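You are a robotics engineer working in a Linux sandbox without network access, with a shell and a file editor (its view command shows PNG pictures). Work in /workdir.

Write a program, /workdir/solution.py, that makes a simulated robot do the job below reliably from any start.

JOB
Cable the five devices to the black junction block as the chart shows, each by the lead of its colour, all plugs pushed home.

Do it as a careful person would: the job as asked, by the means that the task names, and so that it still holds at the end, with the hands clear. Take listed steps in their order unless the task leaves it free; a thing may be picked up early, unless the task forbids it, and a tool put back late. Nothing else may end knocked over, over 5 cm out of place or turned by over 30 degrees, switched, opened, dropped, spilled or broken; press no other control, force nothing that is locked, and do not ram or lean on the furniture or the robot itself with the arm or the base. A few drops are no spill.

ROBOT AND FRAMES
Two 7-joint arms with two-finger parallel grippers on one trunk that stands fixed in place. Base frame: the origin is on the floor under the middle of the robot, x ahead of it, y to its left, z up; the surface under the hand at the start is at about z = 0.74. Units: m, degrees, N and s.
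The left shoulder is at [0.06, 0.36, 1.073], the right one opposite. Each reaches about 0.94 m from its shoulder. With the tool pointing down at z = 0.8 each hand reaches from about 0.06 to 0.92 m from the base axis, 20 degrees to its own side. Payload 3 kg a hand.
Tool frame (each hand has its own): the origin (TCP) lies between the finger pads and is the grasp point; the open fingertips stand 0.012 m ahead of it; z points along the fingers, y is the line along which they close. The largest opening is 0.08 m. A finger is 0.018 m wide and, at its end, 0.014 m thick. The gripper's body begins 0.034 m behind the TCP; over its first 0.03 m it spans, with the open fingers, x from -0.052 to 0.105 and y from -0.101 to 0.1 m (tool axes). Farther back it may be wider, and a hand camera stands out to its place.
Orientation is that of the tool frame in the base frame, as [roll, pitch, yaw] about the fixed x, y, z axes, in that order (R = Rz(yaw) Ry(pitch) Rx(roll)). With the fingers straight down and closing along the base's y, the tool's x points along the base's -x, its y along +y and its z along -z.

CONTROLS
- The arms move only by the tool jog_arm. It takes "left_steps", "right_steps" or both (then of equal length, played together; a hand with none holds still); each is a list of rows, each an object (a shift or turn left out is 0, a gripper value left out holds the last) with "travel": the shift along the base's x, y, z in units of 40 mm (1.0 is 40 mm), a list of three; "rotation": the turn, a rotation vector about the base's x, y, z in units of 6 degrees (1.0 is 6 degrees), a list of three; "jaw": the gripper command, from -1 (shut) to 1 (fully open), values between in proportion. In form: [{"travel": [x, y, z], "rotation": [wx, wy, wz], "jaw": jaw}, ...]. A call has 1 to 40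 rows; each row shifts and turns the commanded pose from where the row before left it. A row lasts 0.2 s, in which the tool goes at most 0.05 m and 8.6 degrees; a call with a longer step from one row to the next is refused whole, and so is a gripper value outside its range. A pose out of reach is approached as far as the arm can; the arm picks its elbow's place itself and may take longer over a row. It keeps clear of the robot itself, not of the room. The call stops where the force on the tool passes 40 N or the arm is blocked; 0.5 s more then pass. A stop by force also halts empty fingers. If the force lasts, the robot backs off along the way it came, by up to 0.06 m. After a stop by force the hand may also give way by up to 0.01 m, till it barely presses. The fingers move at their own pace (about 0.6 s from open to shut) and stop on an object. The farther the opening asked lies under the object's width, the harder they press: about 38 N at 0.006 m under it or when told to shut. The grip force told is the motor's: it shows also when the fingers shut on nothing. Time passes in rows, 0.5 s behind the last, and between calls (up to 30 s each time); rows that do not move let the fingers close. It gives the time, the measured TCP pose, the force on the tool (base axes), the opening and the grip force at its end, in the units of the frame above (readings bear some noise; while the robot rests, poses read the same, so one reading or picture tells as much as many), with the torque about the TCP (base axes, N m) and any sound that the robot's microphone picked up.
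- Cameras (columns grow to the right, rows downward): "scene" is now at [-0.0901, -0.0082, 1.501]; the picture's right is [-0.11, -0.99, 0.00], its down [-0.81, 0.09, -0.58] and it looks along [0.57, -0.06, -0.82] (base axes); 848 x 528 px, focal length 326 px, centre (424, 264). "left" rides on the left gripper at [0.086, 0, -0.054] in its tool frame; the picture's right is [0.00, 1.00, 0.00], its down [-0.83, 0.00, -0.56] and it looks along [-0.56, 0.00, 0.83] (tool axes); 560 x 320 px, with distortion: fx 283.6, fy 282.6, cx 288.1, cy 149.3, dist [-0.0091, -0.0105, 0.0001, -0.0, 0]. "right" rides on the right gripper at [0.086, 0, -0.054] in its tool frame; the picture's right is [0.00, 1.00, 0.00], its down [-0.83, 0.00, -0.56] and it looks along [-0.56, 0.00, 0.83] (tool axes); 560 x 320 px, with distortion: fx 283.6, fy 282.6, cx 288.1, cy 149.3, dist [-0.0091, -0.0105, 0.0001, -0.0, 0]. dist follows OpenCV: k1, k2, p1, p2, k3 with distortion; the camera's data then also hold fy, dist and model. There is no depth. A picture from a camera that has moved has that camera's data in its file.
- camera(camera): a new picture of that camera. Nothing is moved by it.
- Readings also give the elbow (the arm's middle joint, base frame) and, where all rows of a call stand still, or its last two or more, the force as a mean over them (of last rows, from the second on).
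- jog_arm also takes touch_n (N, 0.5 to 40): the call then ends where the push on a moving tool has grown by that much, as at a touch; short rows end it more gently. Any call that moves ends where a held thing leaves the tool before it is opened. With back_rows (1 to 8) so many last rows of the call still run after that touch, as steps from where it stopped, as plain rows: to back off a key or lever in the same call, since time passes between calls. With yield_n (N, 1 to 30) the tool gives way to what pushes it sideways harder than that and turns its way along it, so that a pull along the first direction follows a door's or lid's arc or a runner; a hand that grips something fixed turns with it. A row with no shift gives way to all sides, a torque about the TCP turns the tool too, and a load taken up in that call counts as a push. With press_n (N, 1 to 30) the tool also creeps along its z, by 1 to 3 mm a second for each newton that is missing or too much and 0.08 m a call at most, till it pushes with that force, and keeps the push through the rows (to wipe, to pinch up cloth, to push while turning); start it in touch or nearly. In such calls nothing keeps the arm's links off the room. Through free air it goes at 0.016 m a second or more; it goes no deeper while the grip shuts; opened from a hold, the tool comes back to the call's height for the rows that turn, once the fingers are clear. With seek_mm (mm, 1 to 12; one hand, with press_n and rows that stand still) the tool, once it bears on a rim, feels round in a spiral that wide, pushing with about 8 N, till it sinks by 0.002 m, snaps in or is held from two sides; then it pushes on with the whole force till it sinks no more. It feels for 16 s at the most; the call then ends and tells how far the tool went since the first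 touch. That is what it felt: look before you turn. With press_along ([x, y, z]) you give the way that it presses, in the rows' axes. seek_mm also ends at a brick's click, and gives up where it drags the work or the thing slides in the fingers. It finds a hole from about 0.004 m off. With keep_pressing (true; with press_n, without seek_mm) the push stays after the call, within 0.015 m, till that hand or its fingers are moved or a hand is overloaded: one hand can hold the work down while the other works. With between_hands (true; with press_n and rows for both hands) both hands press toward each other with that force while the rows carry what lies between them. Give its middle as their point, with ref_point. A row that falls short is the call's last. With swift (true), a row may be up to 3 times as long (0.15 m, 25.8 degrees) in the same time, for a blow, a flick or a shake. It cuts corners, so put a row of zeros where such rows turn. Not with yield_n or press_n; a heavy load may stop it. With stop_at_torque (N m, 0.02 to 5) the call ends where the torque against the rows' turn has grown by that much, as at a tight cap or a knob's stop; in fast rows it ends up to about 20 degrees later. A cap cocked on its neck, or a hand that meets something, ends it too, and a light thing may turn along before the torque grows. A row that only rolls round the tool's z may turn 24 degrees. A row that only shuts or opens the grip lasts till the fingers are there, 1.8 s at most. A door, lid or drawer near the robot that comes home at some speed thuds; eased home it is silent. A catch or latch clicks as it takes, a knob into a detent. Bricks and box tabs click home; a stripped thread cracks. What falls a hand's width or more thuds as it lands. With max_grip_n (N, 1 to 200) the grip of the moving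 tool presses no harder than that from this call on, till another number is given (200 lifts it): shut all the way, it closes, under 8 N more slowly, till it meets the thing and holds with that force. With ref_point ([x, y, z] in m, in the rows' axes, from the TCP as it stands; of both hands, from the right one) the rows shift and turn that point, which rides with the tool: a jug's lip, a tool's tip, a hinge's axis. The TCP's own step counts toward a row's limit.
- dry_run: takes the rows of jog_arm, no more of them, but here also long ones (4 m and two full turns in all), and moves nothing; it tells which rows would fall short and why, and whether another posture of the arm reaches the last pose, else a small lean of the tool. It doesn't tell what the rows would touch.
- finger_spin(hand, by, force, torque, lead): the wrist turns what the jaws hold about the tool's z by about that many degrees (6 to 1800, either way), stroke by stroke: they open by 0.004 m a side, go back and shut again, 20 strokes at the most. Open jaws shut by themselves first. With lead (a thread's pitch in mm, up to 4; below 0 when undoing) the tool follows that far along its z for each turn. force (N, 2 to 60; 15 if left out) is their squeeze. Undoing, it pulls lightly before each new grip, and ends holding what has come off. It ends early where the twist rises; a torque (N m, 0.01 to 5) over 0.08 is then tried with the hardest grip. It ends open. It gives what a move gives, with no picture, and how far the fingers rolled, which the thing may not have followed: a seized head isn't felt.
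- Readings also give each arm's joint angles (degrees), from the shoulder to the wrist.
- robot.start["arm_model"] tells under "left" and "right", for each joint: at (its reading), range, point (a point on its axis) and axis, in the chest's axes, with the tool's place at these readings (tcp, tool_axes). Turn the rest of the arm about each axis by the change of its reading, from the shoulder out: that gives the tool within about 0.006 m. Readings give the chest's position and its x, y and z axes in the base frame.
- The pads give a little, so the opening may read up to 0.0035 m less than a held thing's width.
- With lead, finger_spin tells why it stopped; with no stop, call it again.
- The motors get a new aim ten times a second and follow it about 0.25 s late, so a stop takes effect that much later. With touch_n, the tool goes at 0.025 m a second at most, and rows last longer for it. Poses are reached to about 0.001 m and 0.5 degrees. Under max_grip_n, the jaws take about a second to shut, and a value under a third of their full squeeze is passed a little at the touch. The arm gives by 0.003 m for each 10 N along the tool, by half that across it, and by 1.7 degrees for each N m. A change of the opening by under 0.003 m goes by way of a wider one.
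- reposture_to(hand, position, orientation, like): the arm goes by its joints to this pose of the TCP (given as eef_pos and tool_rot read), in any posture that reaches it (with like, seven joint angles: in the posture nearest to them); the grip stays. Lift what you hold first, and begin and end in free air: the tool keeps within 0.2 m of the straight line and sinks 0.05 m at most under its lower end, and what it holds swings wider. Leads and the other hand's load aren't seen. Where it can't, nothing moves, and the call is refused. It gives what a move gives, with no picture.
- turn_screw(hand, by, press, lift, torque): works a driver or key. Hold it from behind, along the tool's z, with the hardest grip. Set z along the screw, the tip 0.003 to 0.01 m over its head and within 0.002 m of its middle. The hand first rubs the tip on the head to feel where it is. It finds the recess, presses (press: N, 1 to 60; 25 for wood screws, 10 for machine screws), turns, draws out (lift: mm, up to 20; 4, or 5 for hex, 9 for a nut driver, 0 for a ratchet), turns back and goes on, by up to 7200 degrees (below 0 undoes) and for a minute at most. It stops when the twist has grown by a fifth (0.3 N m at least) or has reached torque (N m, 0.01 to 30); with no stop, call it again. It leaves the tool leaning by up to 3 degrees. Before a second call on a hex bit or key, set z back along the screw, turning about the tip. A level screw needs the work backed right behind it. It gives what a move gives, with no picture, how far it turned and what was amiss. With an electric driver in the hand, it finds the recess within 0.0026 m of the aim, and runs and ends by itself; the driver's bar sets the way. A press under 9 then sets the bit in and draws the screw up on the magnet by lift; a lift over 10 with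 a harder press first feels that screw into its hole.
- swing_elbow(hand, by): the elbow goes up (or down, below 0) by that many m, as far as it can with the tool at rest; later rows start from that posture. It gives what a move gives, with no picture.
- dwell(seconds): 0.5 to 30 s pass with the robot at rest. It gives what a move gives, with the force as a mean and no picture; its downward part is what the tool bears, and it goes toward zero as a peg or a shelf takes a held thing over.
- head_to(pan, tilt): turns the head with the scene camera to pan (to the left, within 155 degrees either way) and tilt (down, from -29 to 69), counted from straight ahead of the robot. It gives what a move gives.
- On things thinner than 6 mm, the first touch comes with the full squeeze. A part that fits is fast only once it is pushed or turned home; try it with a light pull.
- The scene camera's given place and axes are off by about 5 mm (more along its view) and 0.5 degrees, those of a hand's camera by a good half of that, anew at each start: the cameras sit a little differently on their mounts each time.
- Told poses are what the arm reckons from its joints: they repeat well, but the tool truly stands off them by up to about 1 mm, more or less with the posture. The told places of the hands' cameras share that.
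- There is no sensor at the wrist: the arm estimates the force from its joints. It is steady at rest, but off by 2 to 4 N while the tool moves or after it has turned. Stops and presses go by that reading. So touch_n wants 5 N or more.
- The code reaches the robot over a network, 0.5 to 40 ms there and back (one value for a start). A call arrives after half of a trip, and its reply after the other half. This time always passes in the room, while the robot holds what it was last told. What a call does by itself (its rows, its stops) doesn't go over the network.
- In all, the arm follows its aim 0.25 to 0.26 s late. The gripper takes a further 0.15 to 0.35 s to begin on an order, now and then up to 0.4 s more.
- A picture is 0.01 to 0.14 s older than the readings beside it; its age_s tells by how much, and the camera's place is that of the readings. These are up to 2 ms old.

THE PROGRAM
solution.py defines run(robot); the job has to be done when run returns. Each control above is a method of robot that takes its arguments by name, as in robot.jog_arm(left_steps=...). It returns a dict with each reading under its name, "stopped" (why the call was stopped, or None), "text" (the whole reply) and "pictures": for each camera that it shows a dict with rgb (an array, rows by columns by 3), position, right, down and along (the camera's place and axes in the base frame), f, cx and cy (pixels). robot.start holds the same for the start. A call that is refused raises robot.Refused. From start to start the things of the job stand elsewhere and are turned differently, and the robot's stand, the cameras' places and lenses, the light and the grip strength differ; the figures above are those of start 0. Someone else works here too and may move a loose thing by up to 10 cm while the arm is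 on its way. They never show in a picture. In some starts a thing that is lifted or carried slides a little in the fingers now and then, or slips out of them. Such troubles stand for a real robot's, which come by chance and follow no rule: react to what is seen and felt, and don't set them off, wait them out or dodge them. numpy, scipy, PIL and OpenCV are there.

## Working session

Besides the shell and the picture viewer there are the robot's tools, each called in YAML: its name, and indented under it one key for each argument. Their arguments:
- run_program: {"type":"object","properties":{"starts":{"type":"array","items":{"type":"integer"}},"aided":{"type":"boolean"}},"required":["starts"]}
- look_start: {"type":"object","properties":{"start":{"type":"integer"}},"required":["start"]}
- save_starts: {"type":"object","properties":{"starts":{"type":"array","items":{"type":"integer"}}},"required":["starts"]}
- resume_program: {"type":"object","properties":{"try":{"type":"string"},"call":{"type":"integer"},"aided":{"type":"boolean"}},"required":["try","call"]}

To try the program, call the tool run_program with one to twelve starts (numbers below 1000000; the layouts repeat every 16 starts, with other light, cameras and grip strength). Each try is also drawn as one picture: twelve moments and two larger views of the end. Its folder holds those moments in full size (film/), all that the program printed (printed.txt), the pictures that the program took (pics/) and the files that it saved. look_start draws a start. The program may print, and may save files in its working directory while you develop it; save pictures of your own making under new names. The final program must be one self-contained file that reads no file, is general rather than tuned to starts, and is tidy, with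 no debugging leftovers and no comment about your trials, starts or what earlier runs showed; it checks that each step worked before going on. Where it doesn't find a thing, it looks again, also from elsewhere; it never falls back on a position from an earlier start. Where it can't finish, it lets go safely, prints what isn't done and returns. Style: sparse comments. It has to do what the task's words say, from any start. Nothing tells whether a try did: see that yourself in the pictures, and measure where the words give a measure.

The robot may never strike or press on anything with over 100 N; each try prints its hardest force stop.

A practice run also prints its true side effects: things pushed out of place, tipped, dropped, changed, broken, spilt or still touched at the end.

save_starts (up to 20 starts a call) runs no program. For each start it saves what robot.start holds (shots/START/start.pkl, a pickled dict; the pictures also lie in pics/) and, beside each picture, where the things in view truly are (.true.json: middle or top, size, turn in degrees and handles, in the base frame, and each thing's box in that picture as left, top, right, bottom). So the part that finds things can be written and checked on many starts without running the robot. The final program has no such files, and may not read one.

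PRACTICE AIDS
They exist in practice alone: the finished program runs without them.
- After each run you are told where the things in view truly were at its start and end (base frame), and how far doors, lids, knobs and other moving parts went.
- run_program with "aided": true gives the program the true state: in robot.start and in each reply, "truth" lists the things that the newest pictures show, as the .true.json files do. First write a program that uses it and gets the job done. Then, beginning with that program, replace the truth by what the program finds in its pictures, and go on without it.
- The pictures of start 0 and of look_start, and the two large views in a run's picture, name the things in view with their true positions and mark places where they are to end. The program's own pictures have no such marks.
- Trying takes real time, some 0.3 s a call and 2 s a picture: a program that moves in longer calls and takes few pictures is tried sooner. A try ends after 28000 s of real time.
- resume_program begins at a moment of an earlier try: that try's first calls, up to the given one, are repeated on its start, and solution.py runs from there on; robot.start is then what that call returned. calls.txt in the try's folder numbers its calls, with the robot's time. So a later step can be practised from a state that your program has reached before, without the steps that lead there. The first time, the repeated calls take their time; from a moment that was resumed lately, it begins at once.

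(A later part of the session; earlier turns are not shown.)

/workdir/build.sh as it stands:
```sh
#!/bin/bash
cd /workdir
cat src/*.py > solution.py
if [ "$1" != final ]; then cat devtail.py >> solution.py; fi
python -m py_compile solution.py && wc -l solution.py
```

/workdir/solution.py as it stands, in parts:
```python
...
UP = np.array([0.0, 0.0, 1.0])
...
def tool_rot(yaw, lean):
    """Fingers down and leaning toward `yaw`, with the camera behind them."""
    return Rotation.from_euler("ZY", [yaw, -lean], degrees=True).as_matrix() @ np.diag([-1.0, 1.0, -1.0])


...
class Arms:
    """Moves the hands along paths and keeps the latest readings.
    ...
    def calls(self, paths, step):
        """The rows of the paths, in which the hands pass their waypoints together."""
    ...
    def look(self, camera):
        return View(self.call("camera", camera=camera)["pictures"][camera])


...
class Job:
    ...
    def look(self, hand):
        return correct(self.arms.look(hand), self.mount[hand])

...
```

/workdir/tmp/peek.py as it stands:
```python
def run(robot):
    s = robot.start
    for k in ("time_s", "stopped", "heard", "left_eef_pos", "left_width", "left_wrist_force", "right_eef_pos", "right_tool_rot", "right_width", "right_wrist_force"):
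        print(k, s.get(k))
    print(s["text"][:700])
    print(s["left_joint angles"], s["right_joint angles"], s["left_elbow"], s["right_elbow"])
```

View /workdir/tmp/a.png

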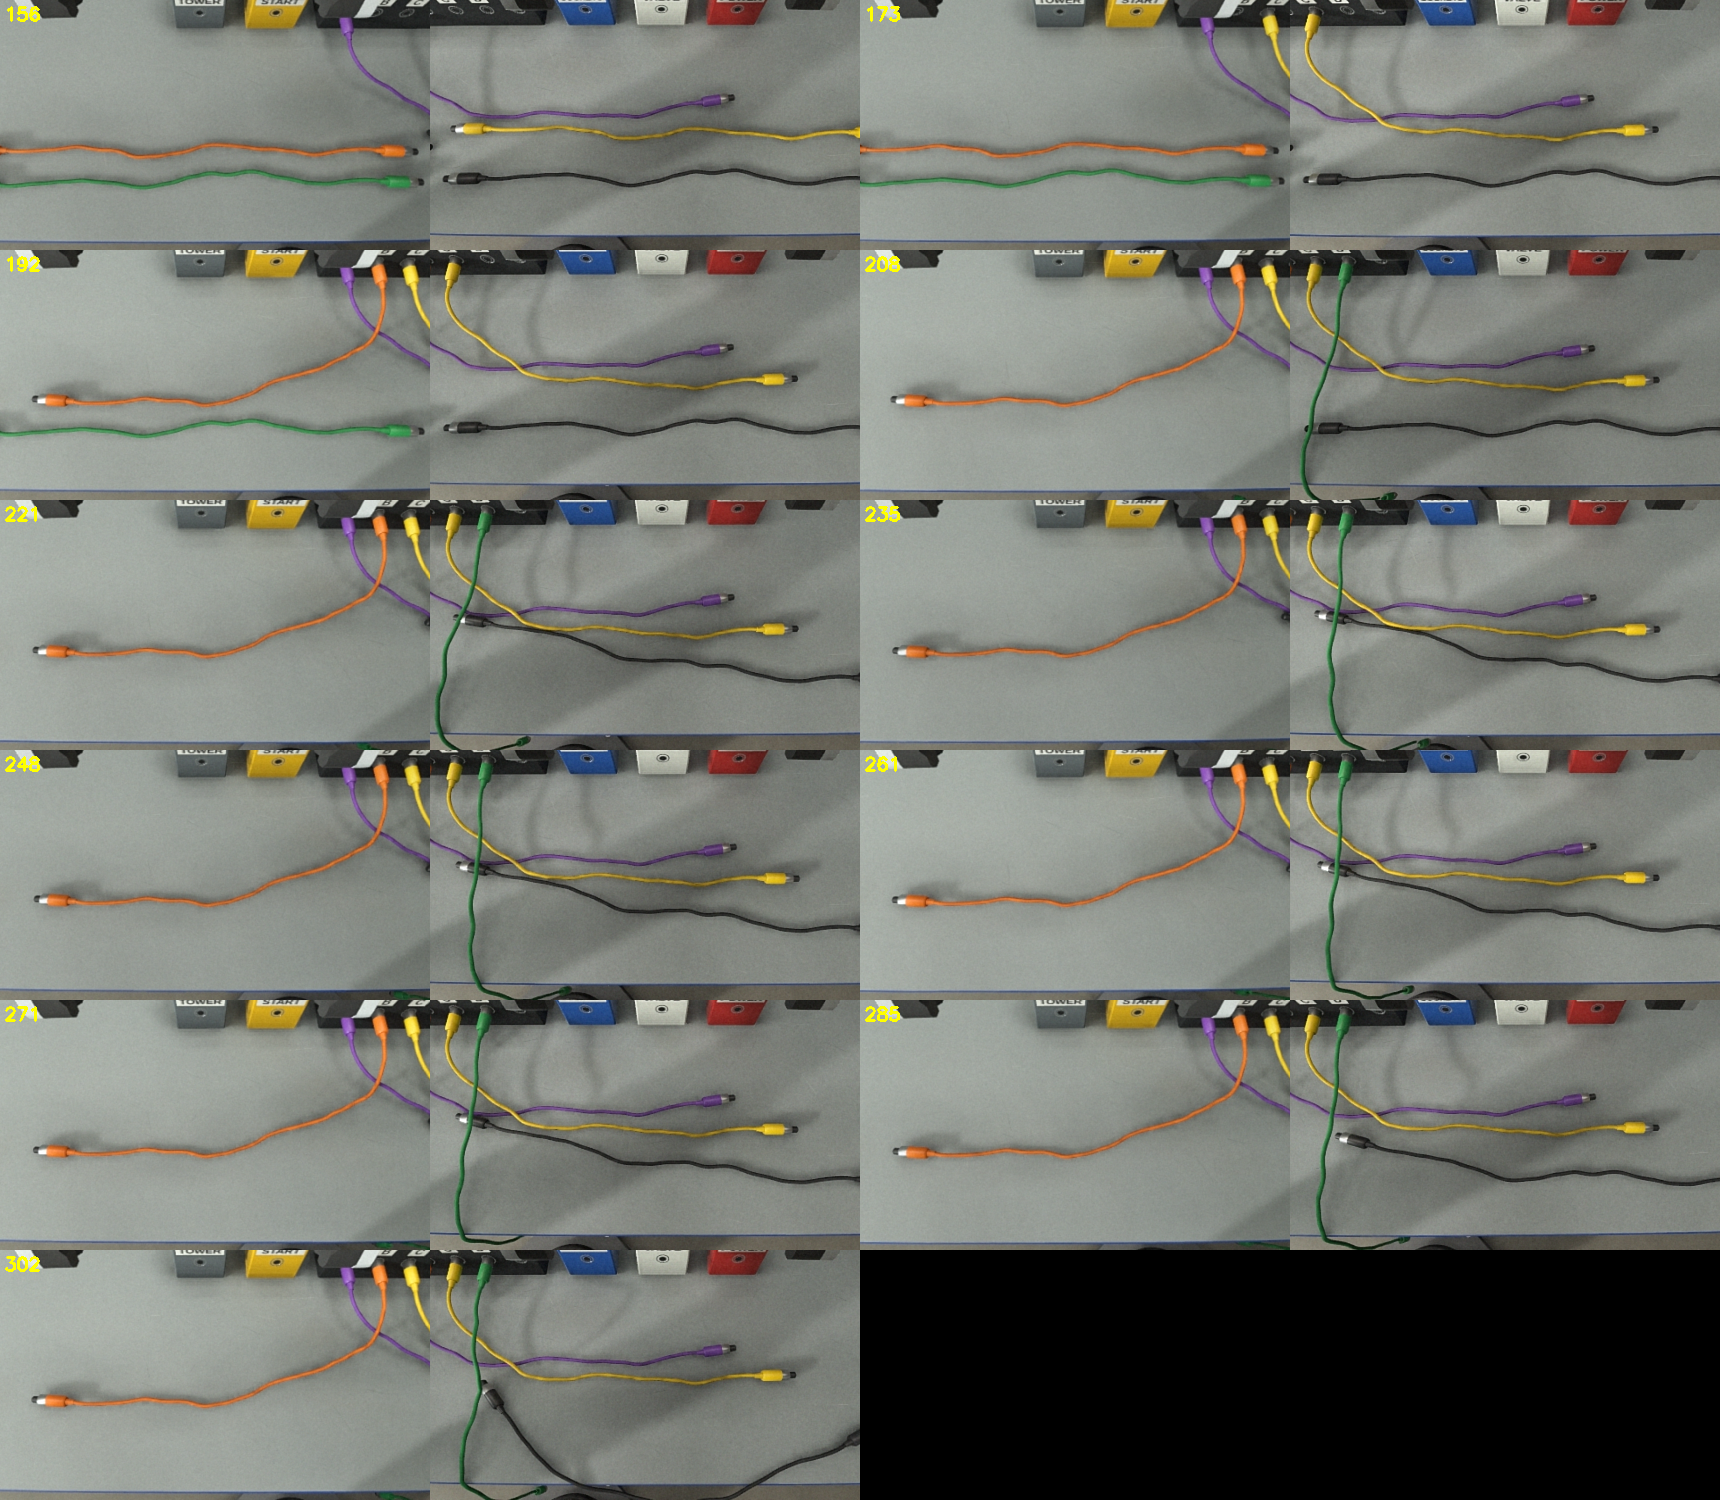

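```bash
cd /workdir && cp tmp/peek.py solution.py && sed -i 's/print(s\["text"\]\[:700\])/print(s["text"][-300:])/' solution.py
```

```text
(no output)
```

resume_program:
  try: "051_start59"
  call: 168

```text
start 59: the program ran to its end; ended at 293 s after 0 calls; force stops 0; side effects: io green lead b is still touched; picture: runs/052_start59/film.png
truly, at the start (base frame, m): orange lead middle [0.41, 0.061, 0.745]; orange plug middle [0.442, 0.33, 0.747], turned 174.0 degrees; orange plug middle [0.419, -0.207, 0.747], turned -166.0 degrees; green lead middle [0.305, -0.121, 0.743]; green plug middle [0.286, 0.151, 0.747], turned -176.0 degrees; green plug middle [0.323, -0.392, 0.747], turned -176.0 degrees; purple lead middle [0.502, -0.047, 0.743]; purple plug middle [0.5, 0.225, 0.747], turned -180.0 degrees; purple plug middle [0.504, -0.319, 0.747], turned -180.0 degrees; yellow lead middle [0.426, 0.024, 0.743]; yellow plug middle [0.389, 0.292, 0.747], turned -179.0 degrees; yellow plug middle [0.466, -0.243, 0.747], turned -176.0 degrees; black lead middle [0.347, -0.011, 0.743]; black plug middle [0.342, 0.261, 0.747], turned -179.0 degrees; black plug middle [0.353, -0.283, 0.747], turned -179.0 degrees; cabling chart middle [0.771, -0.119, 0.918], turned -93.0 degrees
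truly, at the end (base frame, m): orange lead middle [0.394, 0.23, 0.752]; orange plug middle [0.361, 0.494, 0.748], turned 176.0 degrees; orange plug middle [0.537, 0.046, 0.782], turned -90.0 degrees; green lead middle [0.324, 0.313, 0.743]; green plug middle [0.319, 0.585, 0.748], turned 179.0 degrees; green plug middle [0.321, 0.041, 0.747], turned 178.0 degrees; purple lead middle [0.422, -0.108, 0.751]; purple plug middle [0.537, 0.091, 0.782], turned 91.0 degrees; purple plug middle [0.426, -0.374, 0.748], turned -171.0 degrees; yellow lead middle [0.404, -0.192, 0.751]; yellow plug middle [0.537, 0.0, 0.781], turned 91.0 degrees; yellow plug middle [0.383, -0.457, 0.748], turned -178.0 degrees; black lead middle [0.32, -0.317, 0.743]; black plug middle [0.319, -0.046, 0.747], turned -179.0 degrees
time_s 292.6
stopped None
heard None
left_eef_pos [0.4201, 0.5987, 1.0804]
left_width 0.0797
left_wrist_force [1.0, 0.0, -2.0]
right_eef_pos [0.3213, 0.0507, 0.756]
right_tool_rot [179.9, 20.0, 89.0]
right_width 0.014
right_wrist_force [0.4, 1.2, 0.4]
ght_joint angles: [-55.3, -65.1, 117.4, 120.5, 57.4, 62.1, 116.3]
right_elbow: [-0.052, -0.069, 1.1709]
right joints allow a turn about the tool's z of: [0.0, -360.0]
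chest position: [-0.0001, 0.0001, 1.0731]
chest axes: [[1.0, 0.0, 0.0], [0.0, 1.0, 0.0], [0.0, 0.0, 1.0]]
head pan, tilt: [0.0, 48.1]
[-10.1, -22.0, -21.8, 138.7, -9.0, 62.2, -26.4] [-55.3, -65.1, 117.4, 120.5, 57.4, 62.1, 116.3] [0.0081, 0.3822, 1.3949] [-0.052, -0.069, 1.1709]
```

resume_program:
  try: "051_start59"
  call: 169

```text
start 59: the program ran to its end; ended at 297 s after 0 calls; force stops 0; side effects: io green lead b is still touched; io green lead a does not stay where it was left; picture: runs/053_start59/film.png
truly, at the start (base frame, m): orange lead middle [0.41, 0.061, 0.745]; orange plug middle [0.442, 0.33, 0.747], turned 174.0 degrees; orange plug middle [0.419, -0.207, 0.747], turned -166.0 degrees; green lead middle [0.305, -0.121, 0.743]; green plug middle [0.286, 0.151, 0.747], turned -176.0 degrees; green plug middle [0.323, -0.392, 0.747], turned -176.0 degrees; purple lead middle [0.502, -0.047, 0.743]; purple plug middle [0.5, 0.225, 0.747], turned -180.0 degrees; purple plug middle [0.504, -0.319, 0.747], turned -180.0 degrees; yellow lead middle [0.426, 0.024, 0.743]; yellow plug middle [0.389, 0.292, 0.747], turned -179.0 degrees; yellow plug middle [0.466, -0.243, 0.747], turned -176.0 degrees; black lead middle [0.347, -0.011, 0.743]; black plug middle [0.342, 0.261, 0.747], turned -179.0 degrees; black plug middle [0.353, -0.283, 0.747], turned -179.0 degrees; cabling chart middle [0.771, -0.119, 0.918], turned -93.0 degrees
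truly, at the end (base frame, m): orange lead middle [0.394, 0.23, 0.752]; orange plug middle [0.361, 0.494, 0.748], turned 176.0 degrees; orange plug middle [0.537, 0.046, 0.782], turned -90.0 degrees; green lead middle [0.296, -0.031, 0.698]; green plug middle [0.519, -0.048, 0.781], turned -91.0 degrees; purple lead middle [0.422, -0.108, 0.751]; purple plug middle [0.537, 0.091, 0.782], turned 91.0 degrees; yellow lead middle [0.404, -0.192, 0.751]; yellow plug middle [0.537, 0.0, 0.781], turned 91.0 degrees; black plug middle [0.319, -0.046, 0.747], turned -179.0 degrees; cabling chart middle [0.771, -0.119, 0.918], turned -93.0 degrees
time_s 296.7
stopped None
heard None
left_eef_pos [0.4201, 0.5987, 1.0804]
left_width 0.0797
left_wrist_force [0.5, -0.4, -2.4]
right_eef_pos [0.5101, -0.047, 0.7896]
right_tool_rot [179.9, 20.0, 179.9]
right_width 0.014
right_wrist_force [-2.3, 1.6, 2.5]
ht_joint angles: [-92.3, -42.4, 138.9, 129.3, 64.4, 10.6, -5.5]
right_elbow: [0.1248, -0.103, 1.2639]
right joints allow a turn about the tool's z of: [130.0, -290.0]
chest position: [-0.0001, 0.0001, 1.0731]
chest axes: [[1.0, 0.0, 0.0], [0.0, 1.0, 0.0], [0.0, 0.0, 1.0]]
head pan, tilt: [0.0, 48.1]
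[-10.1, -22.0, -21.8, 138.7, -9.0, 62.2, -26.4] [-92.3, -42.4, 138.9, 129.3, 64.4, 10.6, -5.5] [0.008, 0.382, 1.395] [0.1248, -0.103, 1.2639]
```

```bash
cd /workdir && ./build.sh final; python - <<'E'
import cv2, numpy as np, glob
ims=[cv2.imread(sorted(glob.glob(f'/workdir/runs/{r}_start59/film.png'))[0]) for r in ('052','053')]
cv2.imwrite('/workdir/tmp/a.png',np.vstack([im[-400:] for im in ims]))
E
```

```text
1317 solution.py
```

View /workdir/tmp/a.png

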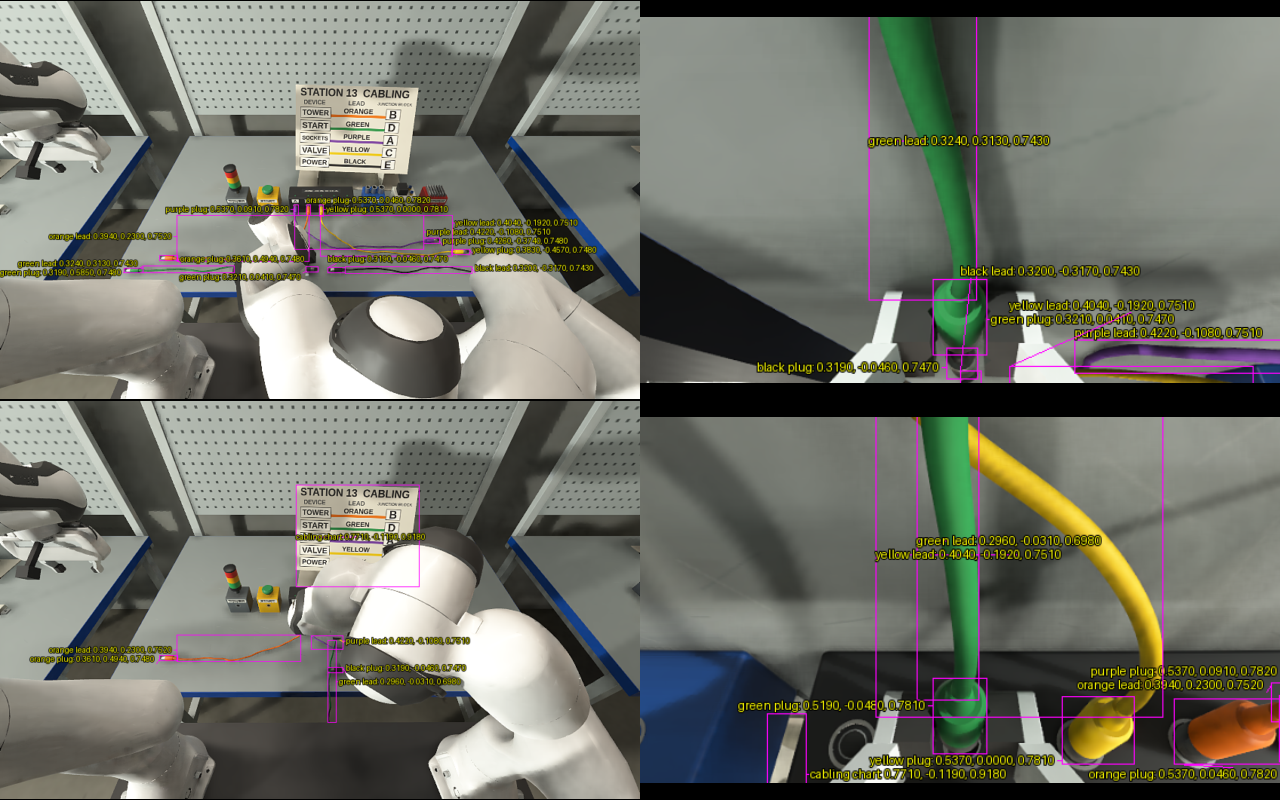

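```bash
cd /workdir && ./build.sh final >/dev/null && cat >> solution.py <<'E'


def run(robot):
    arms = Arms(robot)
    pos, rot = arms.aim["right"]
    seat, end = np.array([0.529, -0.047, 0.7896]), tool_rot(0, 20)
    path = [(pos + 0.045 * UP, rot)] + [(seat - [b, 0, -u], end) for b, u in ((0.075, 0.032), (0.035, 0.008), (0.019, 0))]
    rows = arms.calls({"right": path}, 0.048)[0]["right_steps"]
    print(len(rows))
    ims = []
    for i in range(0, len(rows), 3):
        r = robot.jog_arm(right_steps=rows[i:i + 3])
        print(i, r["time_s"], r["right_eef_pos"], r["right_joint angles"])
        ims.append(arms.look("scene").rgb[200:440, 130:560])
    while len(ims) % 3:
        ims.append(ims[-1] * 0)
    cv2.imwrite("m.png", np.vstack([np.hstack(ims[i:i + 3]) for i in range(0, len(ims), 3)])[..., ::-1])
E
```

```text
(no output)
```

resume_program:
  try: "051_start59"
  call: 168

```text
start 59: the program ran to its end; ended at 298 s after 10 calls; force stops 0; side effects: io green lead b is still touched; io green lead a does not stay where it was left; picture: runs/054_start59/film.png
truly, at the start (base frame, m): orange lead middle [0.41, 0.061, 0.745]; orange plug middle [0.442, 0.33, 0.747], turned 174.0 degrees; orange plug middle [0.419, -0.207, 0.747], turned -166.0 degrees; green lead middle [0.305, -0.121, 0.743]; green plug middle [0.286, 0.151, 0.747], turned -176.0 degrees; green plug middle [0.323, -0.392, 0.747], turned -176.0 degrees; purple lead middle [0.502, -0.047, 0.743]; purple plug middle [0.5, 0.225, 0.747], turned -180.0 degrees; purple plug middle [0.504, -0.319, 0.747], turned -180.0 degrees; yellow lead middle [0.426, 0.024, 0.743]; yellow plug middle [0.389, 0.292, 0.747], turned -179.0 degrees; yellow plug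 middle [0.466, -0.243, 0.747], turned -176.0 degrees; black lead middle [0.347, -0.011, 0.743]; black plug middle [0.342, 0.261, 0.747], turned -179.0 degrees; black plug middle [0.353, -0.283, 0.747], turned -179.0 degrees; cabling chart middle [0.771, -0.119, 0.918], turned -93.0 degrees
truly, at the end (base frame, m): orange lead middle [0.394, 0.23, 0.752]; orange plug middle [0.361, 0.494, 0.748], turned 176.0 degrees; orange plug middle [0.537, 0.046, 0.782], turned -90.0 degrees; green lead middle [0.299, -0.071, 0.702]; green plug middle [0.519, -0.048, 0.781], turned -91.0 degrees; purple lead middle [0.422, -0.108, 0.751]; purple plug middle [0.537, 0.091, 0.782], turned 91.0 degrees; yellow lead middle [0.404, -0.192, 0.751]; yellow plug middle [0.537, 0.0, 0.781], turned 91.0 degrees; black plug middle [0.319, -0.046, 0.747], turned -179.0 degrees; cabling chart middle [0.771, -0.119, 0.918], turned -93.0 degrees
14
0 293.8 [0.3449, 0.0329, 0.8044] [-51.9, -60.6, 112.2, 126.0, 52.1, 57.6, 99.9]
3 294.9 [0.3818, 0.0062, 0.8099] [-53.5, -57.0, 113.8, 132.2, 52.5, 43.0, 72.4]
6 296.1 [0.4173, -0.021, 0.8159] [-60.1, -49.0, 118.3, 137.5, 55.8, 26.2, 40.4]
9 297.4 [0.4545, -0.0472, 0.8217] [-77.2, -36.4, 129.8, 139.3, 61.3, 10.8, 1.6]
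12 298.4 [0.5097, -0.0476, 0.7899] [-92.2, -42.4, 138.9, 129.4, 64.4, 10.4, -5.5]
```

```bash
cd /workdir && cp solution.py tmp/piece.py; ./build.sh final; cp runs/054_start59/m.png tmp/a.png
```

```text
1317 solution.py
```

View /workdir/tmp/a.png

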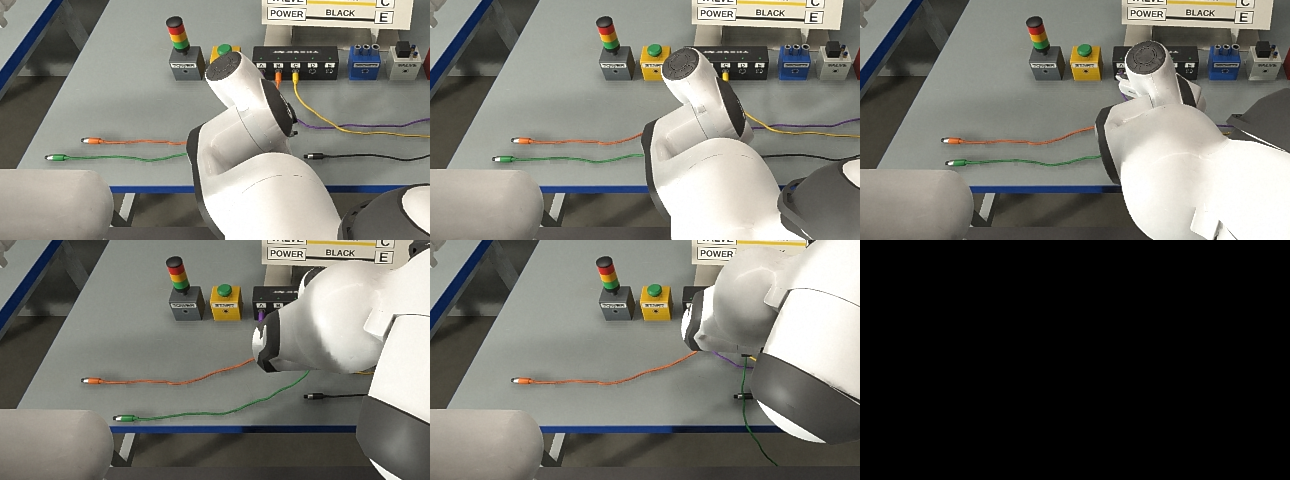

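```bash
cd /workdir && cat > tmp/drift.py <<'E'
import re,glob,sys,collections
rows=collections.defaultdict(list)
for f in sorted(sum((glob.glob(f'/workdir/runs/{r}_start*/log.txt') for r in sys.argv[1:]),[])):
    prev=None; ch=None; ok=False
    for l in open(f):
        if 'survey' in l:
            cur=[(c,int(d),int(u)) for c,d,u in re.findall(r'(\w\w)\((-?\d+),(-?\d+),',l)]
            if ok and ch:
                c,d,u,to=ch
                two=[p for p in prev if p[0]==c]; one=[p for p in cur if p[0]==c]
                if len(two)==2:
                    tw=max(two,key=lambda p:abs(p[2]-u))
                    rows[c].append((tw[1],one[0][1] if one else None, abs(to)>0.12))
            prev=cur; ok=False; ch=None
        m=re.search(r"choose \('\w+', '(\w+)', 'd(\S+) u(\S+)', 'to (\S+)'",l)
        if m: ch=(m[1][:2],float(m[2])*1000,float(m[3])*1000,float(m[4]))
        if 'push True' in l: ok=True
for c,v in rows.items(): print(c,' '.join(f'{a}>{b}{"D"*dev}' for a,b,dev in sorted(v,key=lambda x:x[0])))
E
python tmp/drift.py 026 027 031
```

```text
or 123>132 124>127 127>136 133>138 135>147 135>140 139>147 145>151 158>181 161>170 177>186 186>188 187>187 192>172 194>209 239>270 250>293
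ye 122>113 123>147 123>128 123>129 124>129 124>117 124>130 126>133 150>158 152>163 152>154 167>172 180>187 181>175 184>213 190>186 205>210
pu 123>120 124>137 124>129 129>145 139>124 148>154 153>140 172>196 182>196 186>200 206>176 207>210 209>163 214>210 233>215 234>222 244>213
bl 128>124 150>138 159>159 161>164 177>175 178>196 186>186 234>236 236>241 237>239 237>238 238>239 245>248 248>243 259>275 263>265 267>258
gr 194>245 195>243 233>251 234>243 234>251 234>191 234>247 234>251 235>245 235>231 235>234 235>235 238>250 238>285 239>250 241>254 243>236
```

```bash
cd /workdir; ls; wc -l src/*.py solution.py; cat build.sh
```

```text
__pycache__
build.sh
chk.py
close.py
dev.py
devtail.py
exp1.py
exp2.py
exp3.py
exp4.py
fitset.py
harness.py
last.py
lg.sh
lg2.sh
lib0.py
mkresume.py
mont.py
pics
push.py
runs
shots
solution.py
src
start0
stats.py
t_c.py
t_c2.py
t_col.py
t_j.py
t_jb.py
t_p.py
t_pad.py
t_ring.py
t_s.py
t_tri.py
tmp
tools.py
tugs.py
    84 src/a_geom.py
    76 src/b_chart.py
    35 src/b_mount.py
   179 src/b_plugs.py
   114 src/b_row.py
   131 src/b_zgrasp.py
    86 src/c_arms.py
   612 src/d_job.py
  1317 solution.py
  2634 total
#!/bin/bash
cd /workdir
cat src/*.py > solution.py
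if [ "$1" != final ]; then cat devtail.py >> solution.py; fi
python -m py_compile solution.py && wc -l solution.py
```

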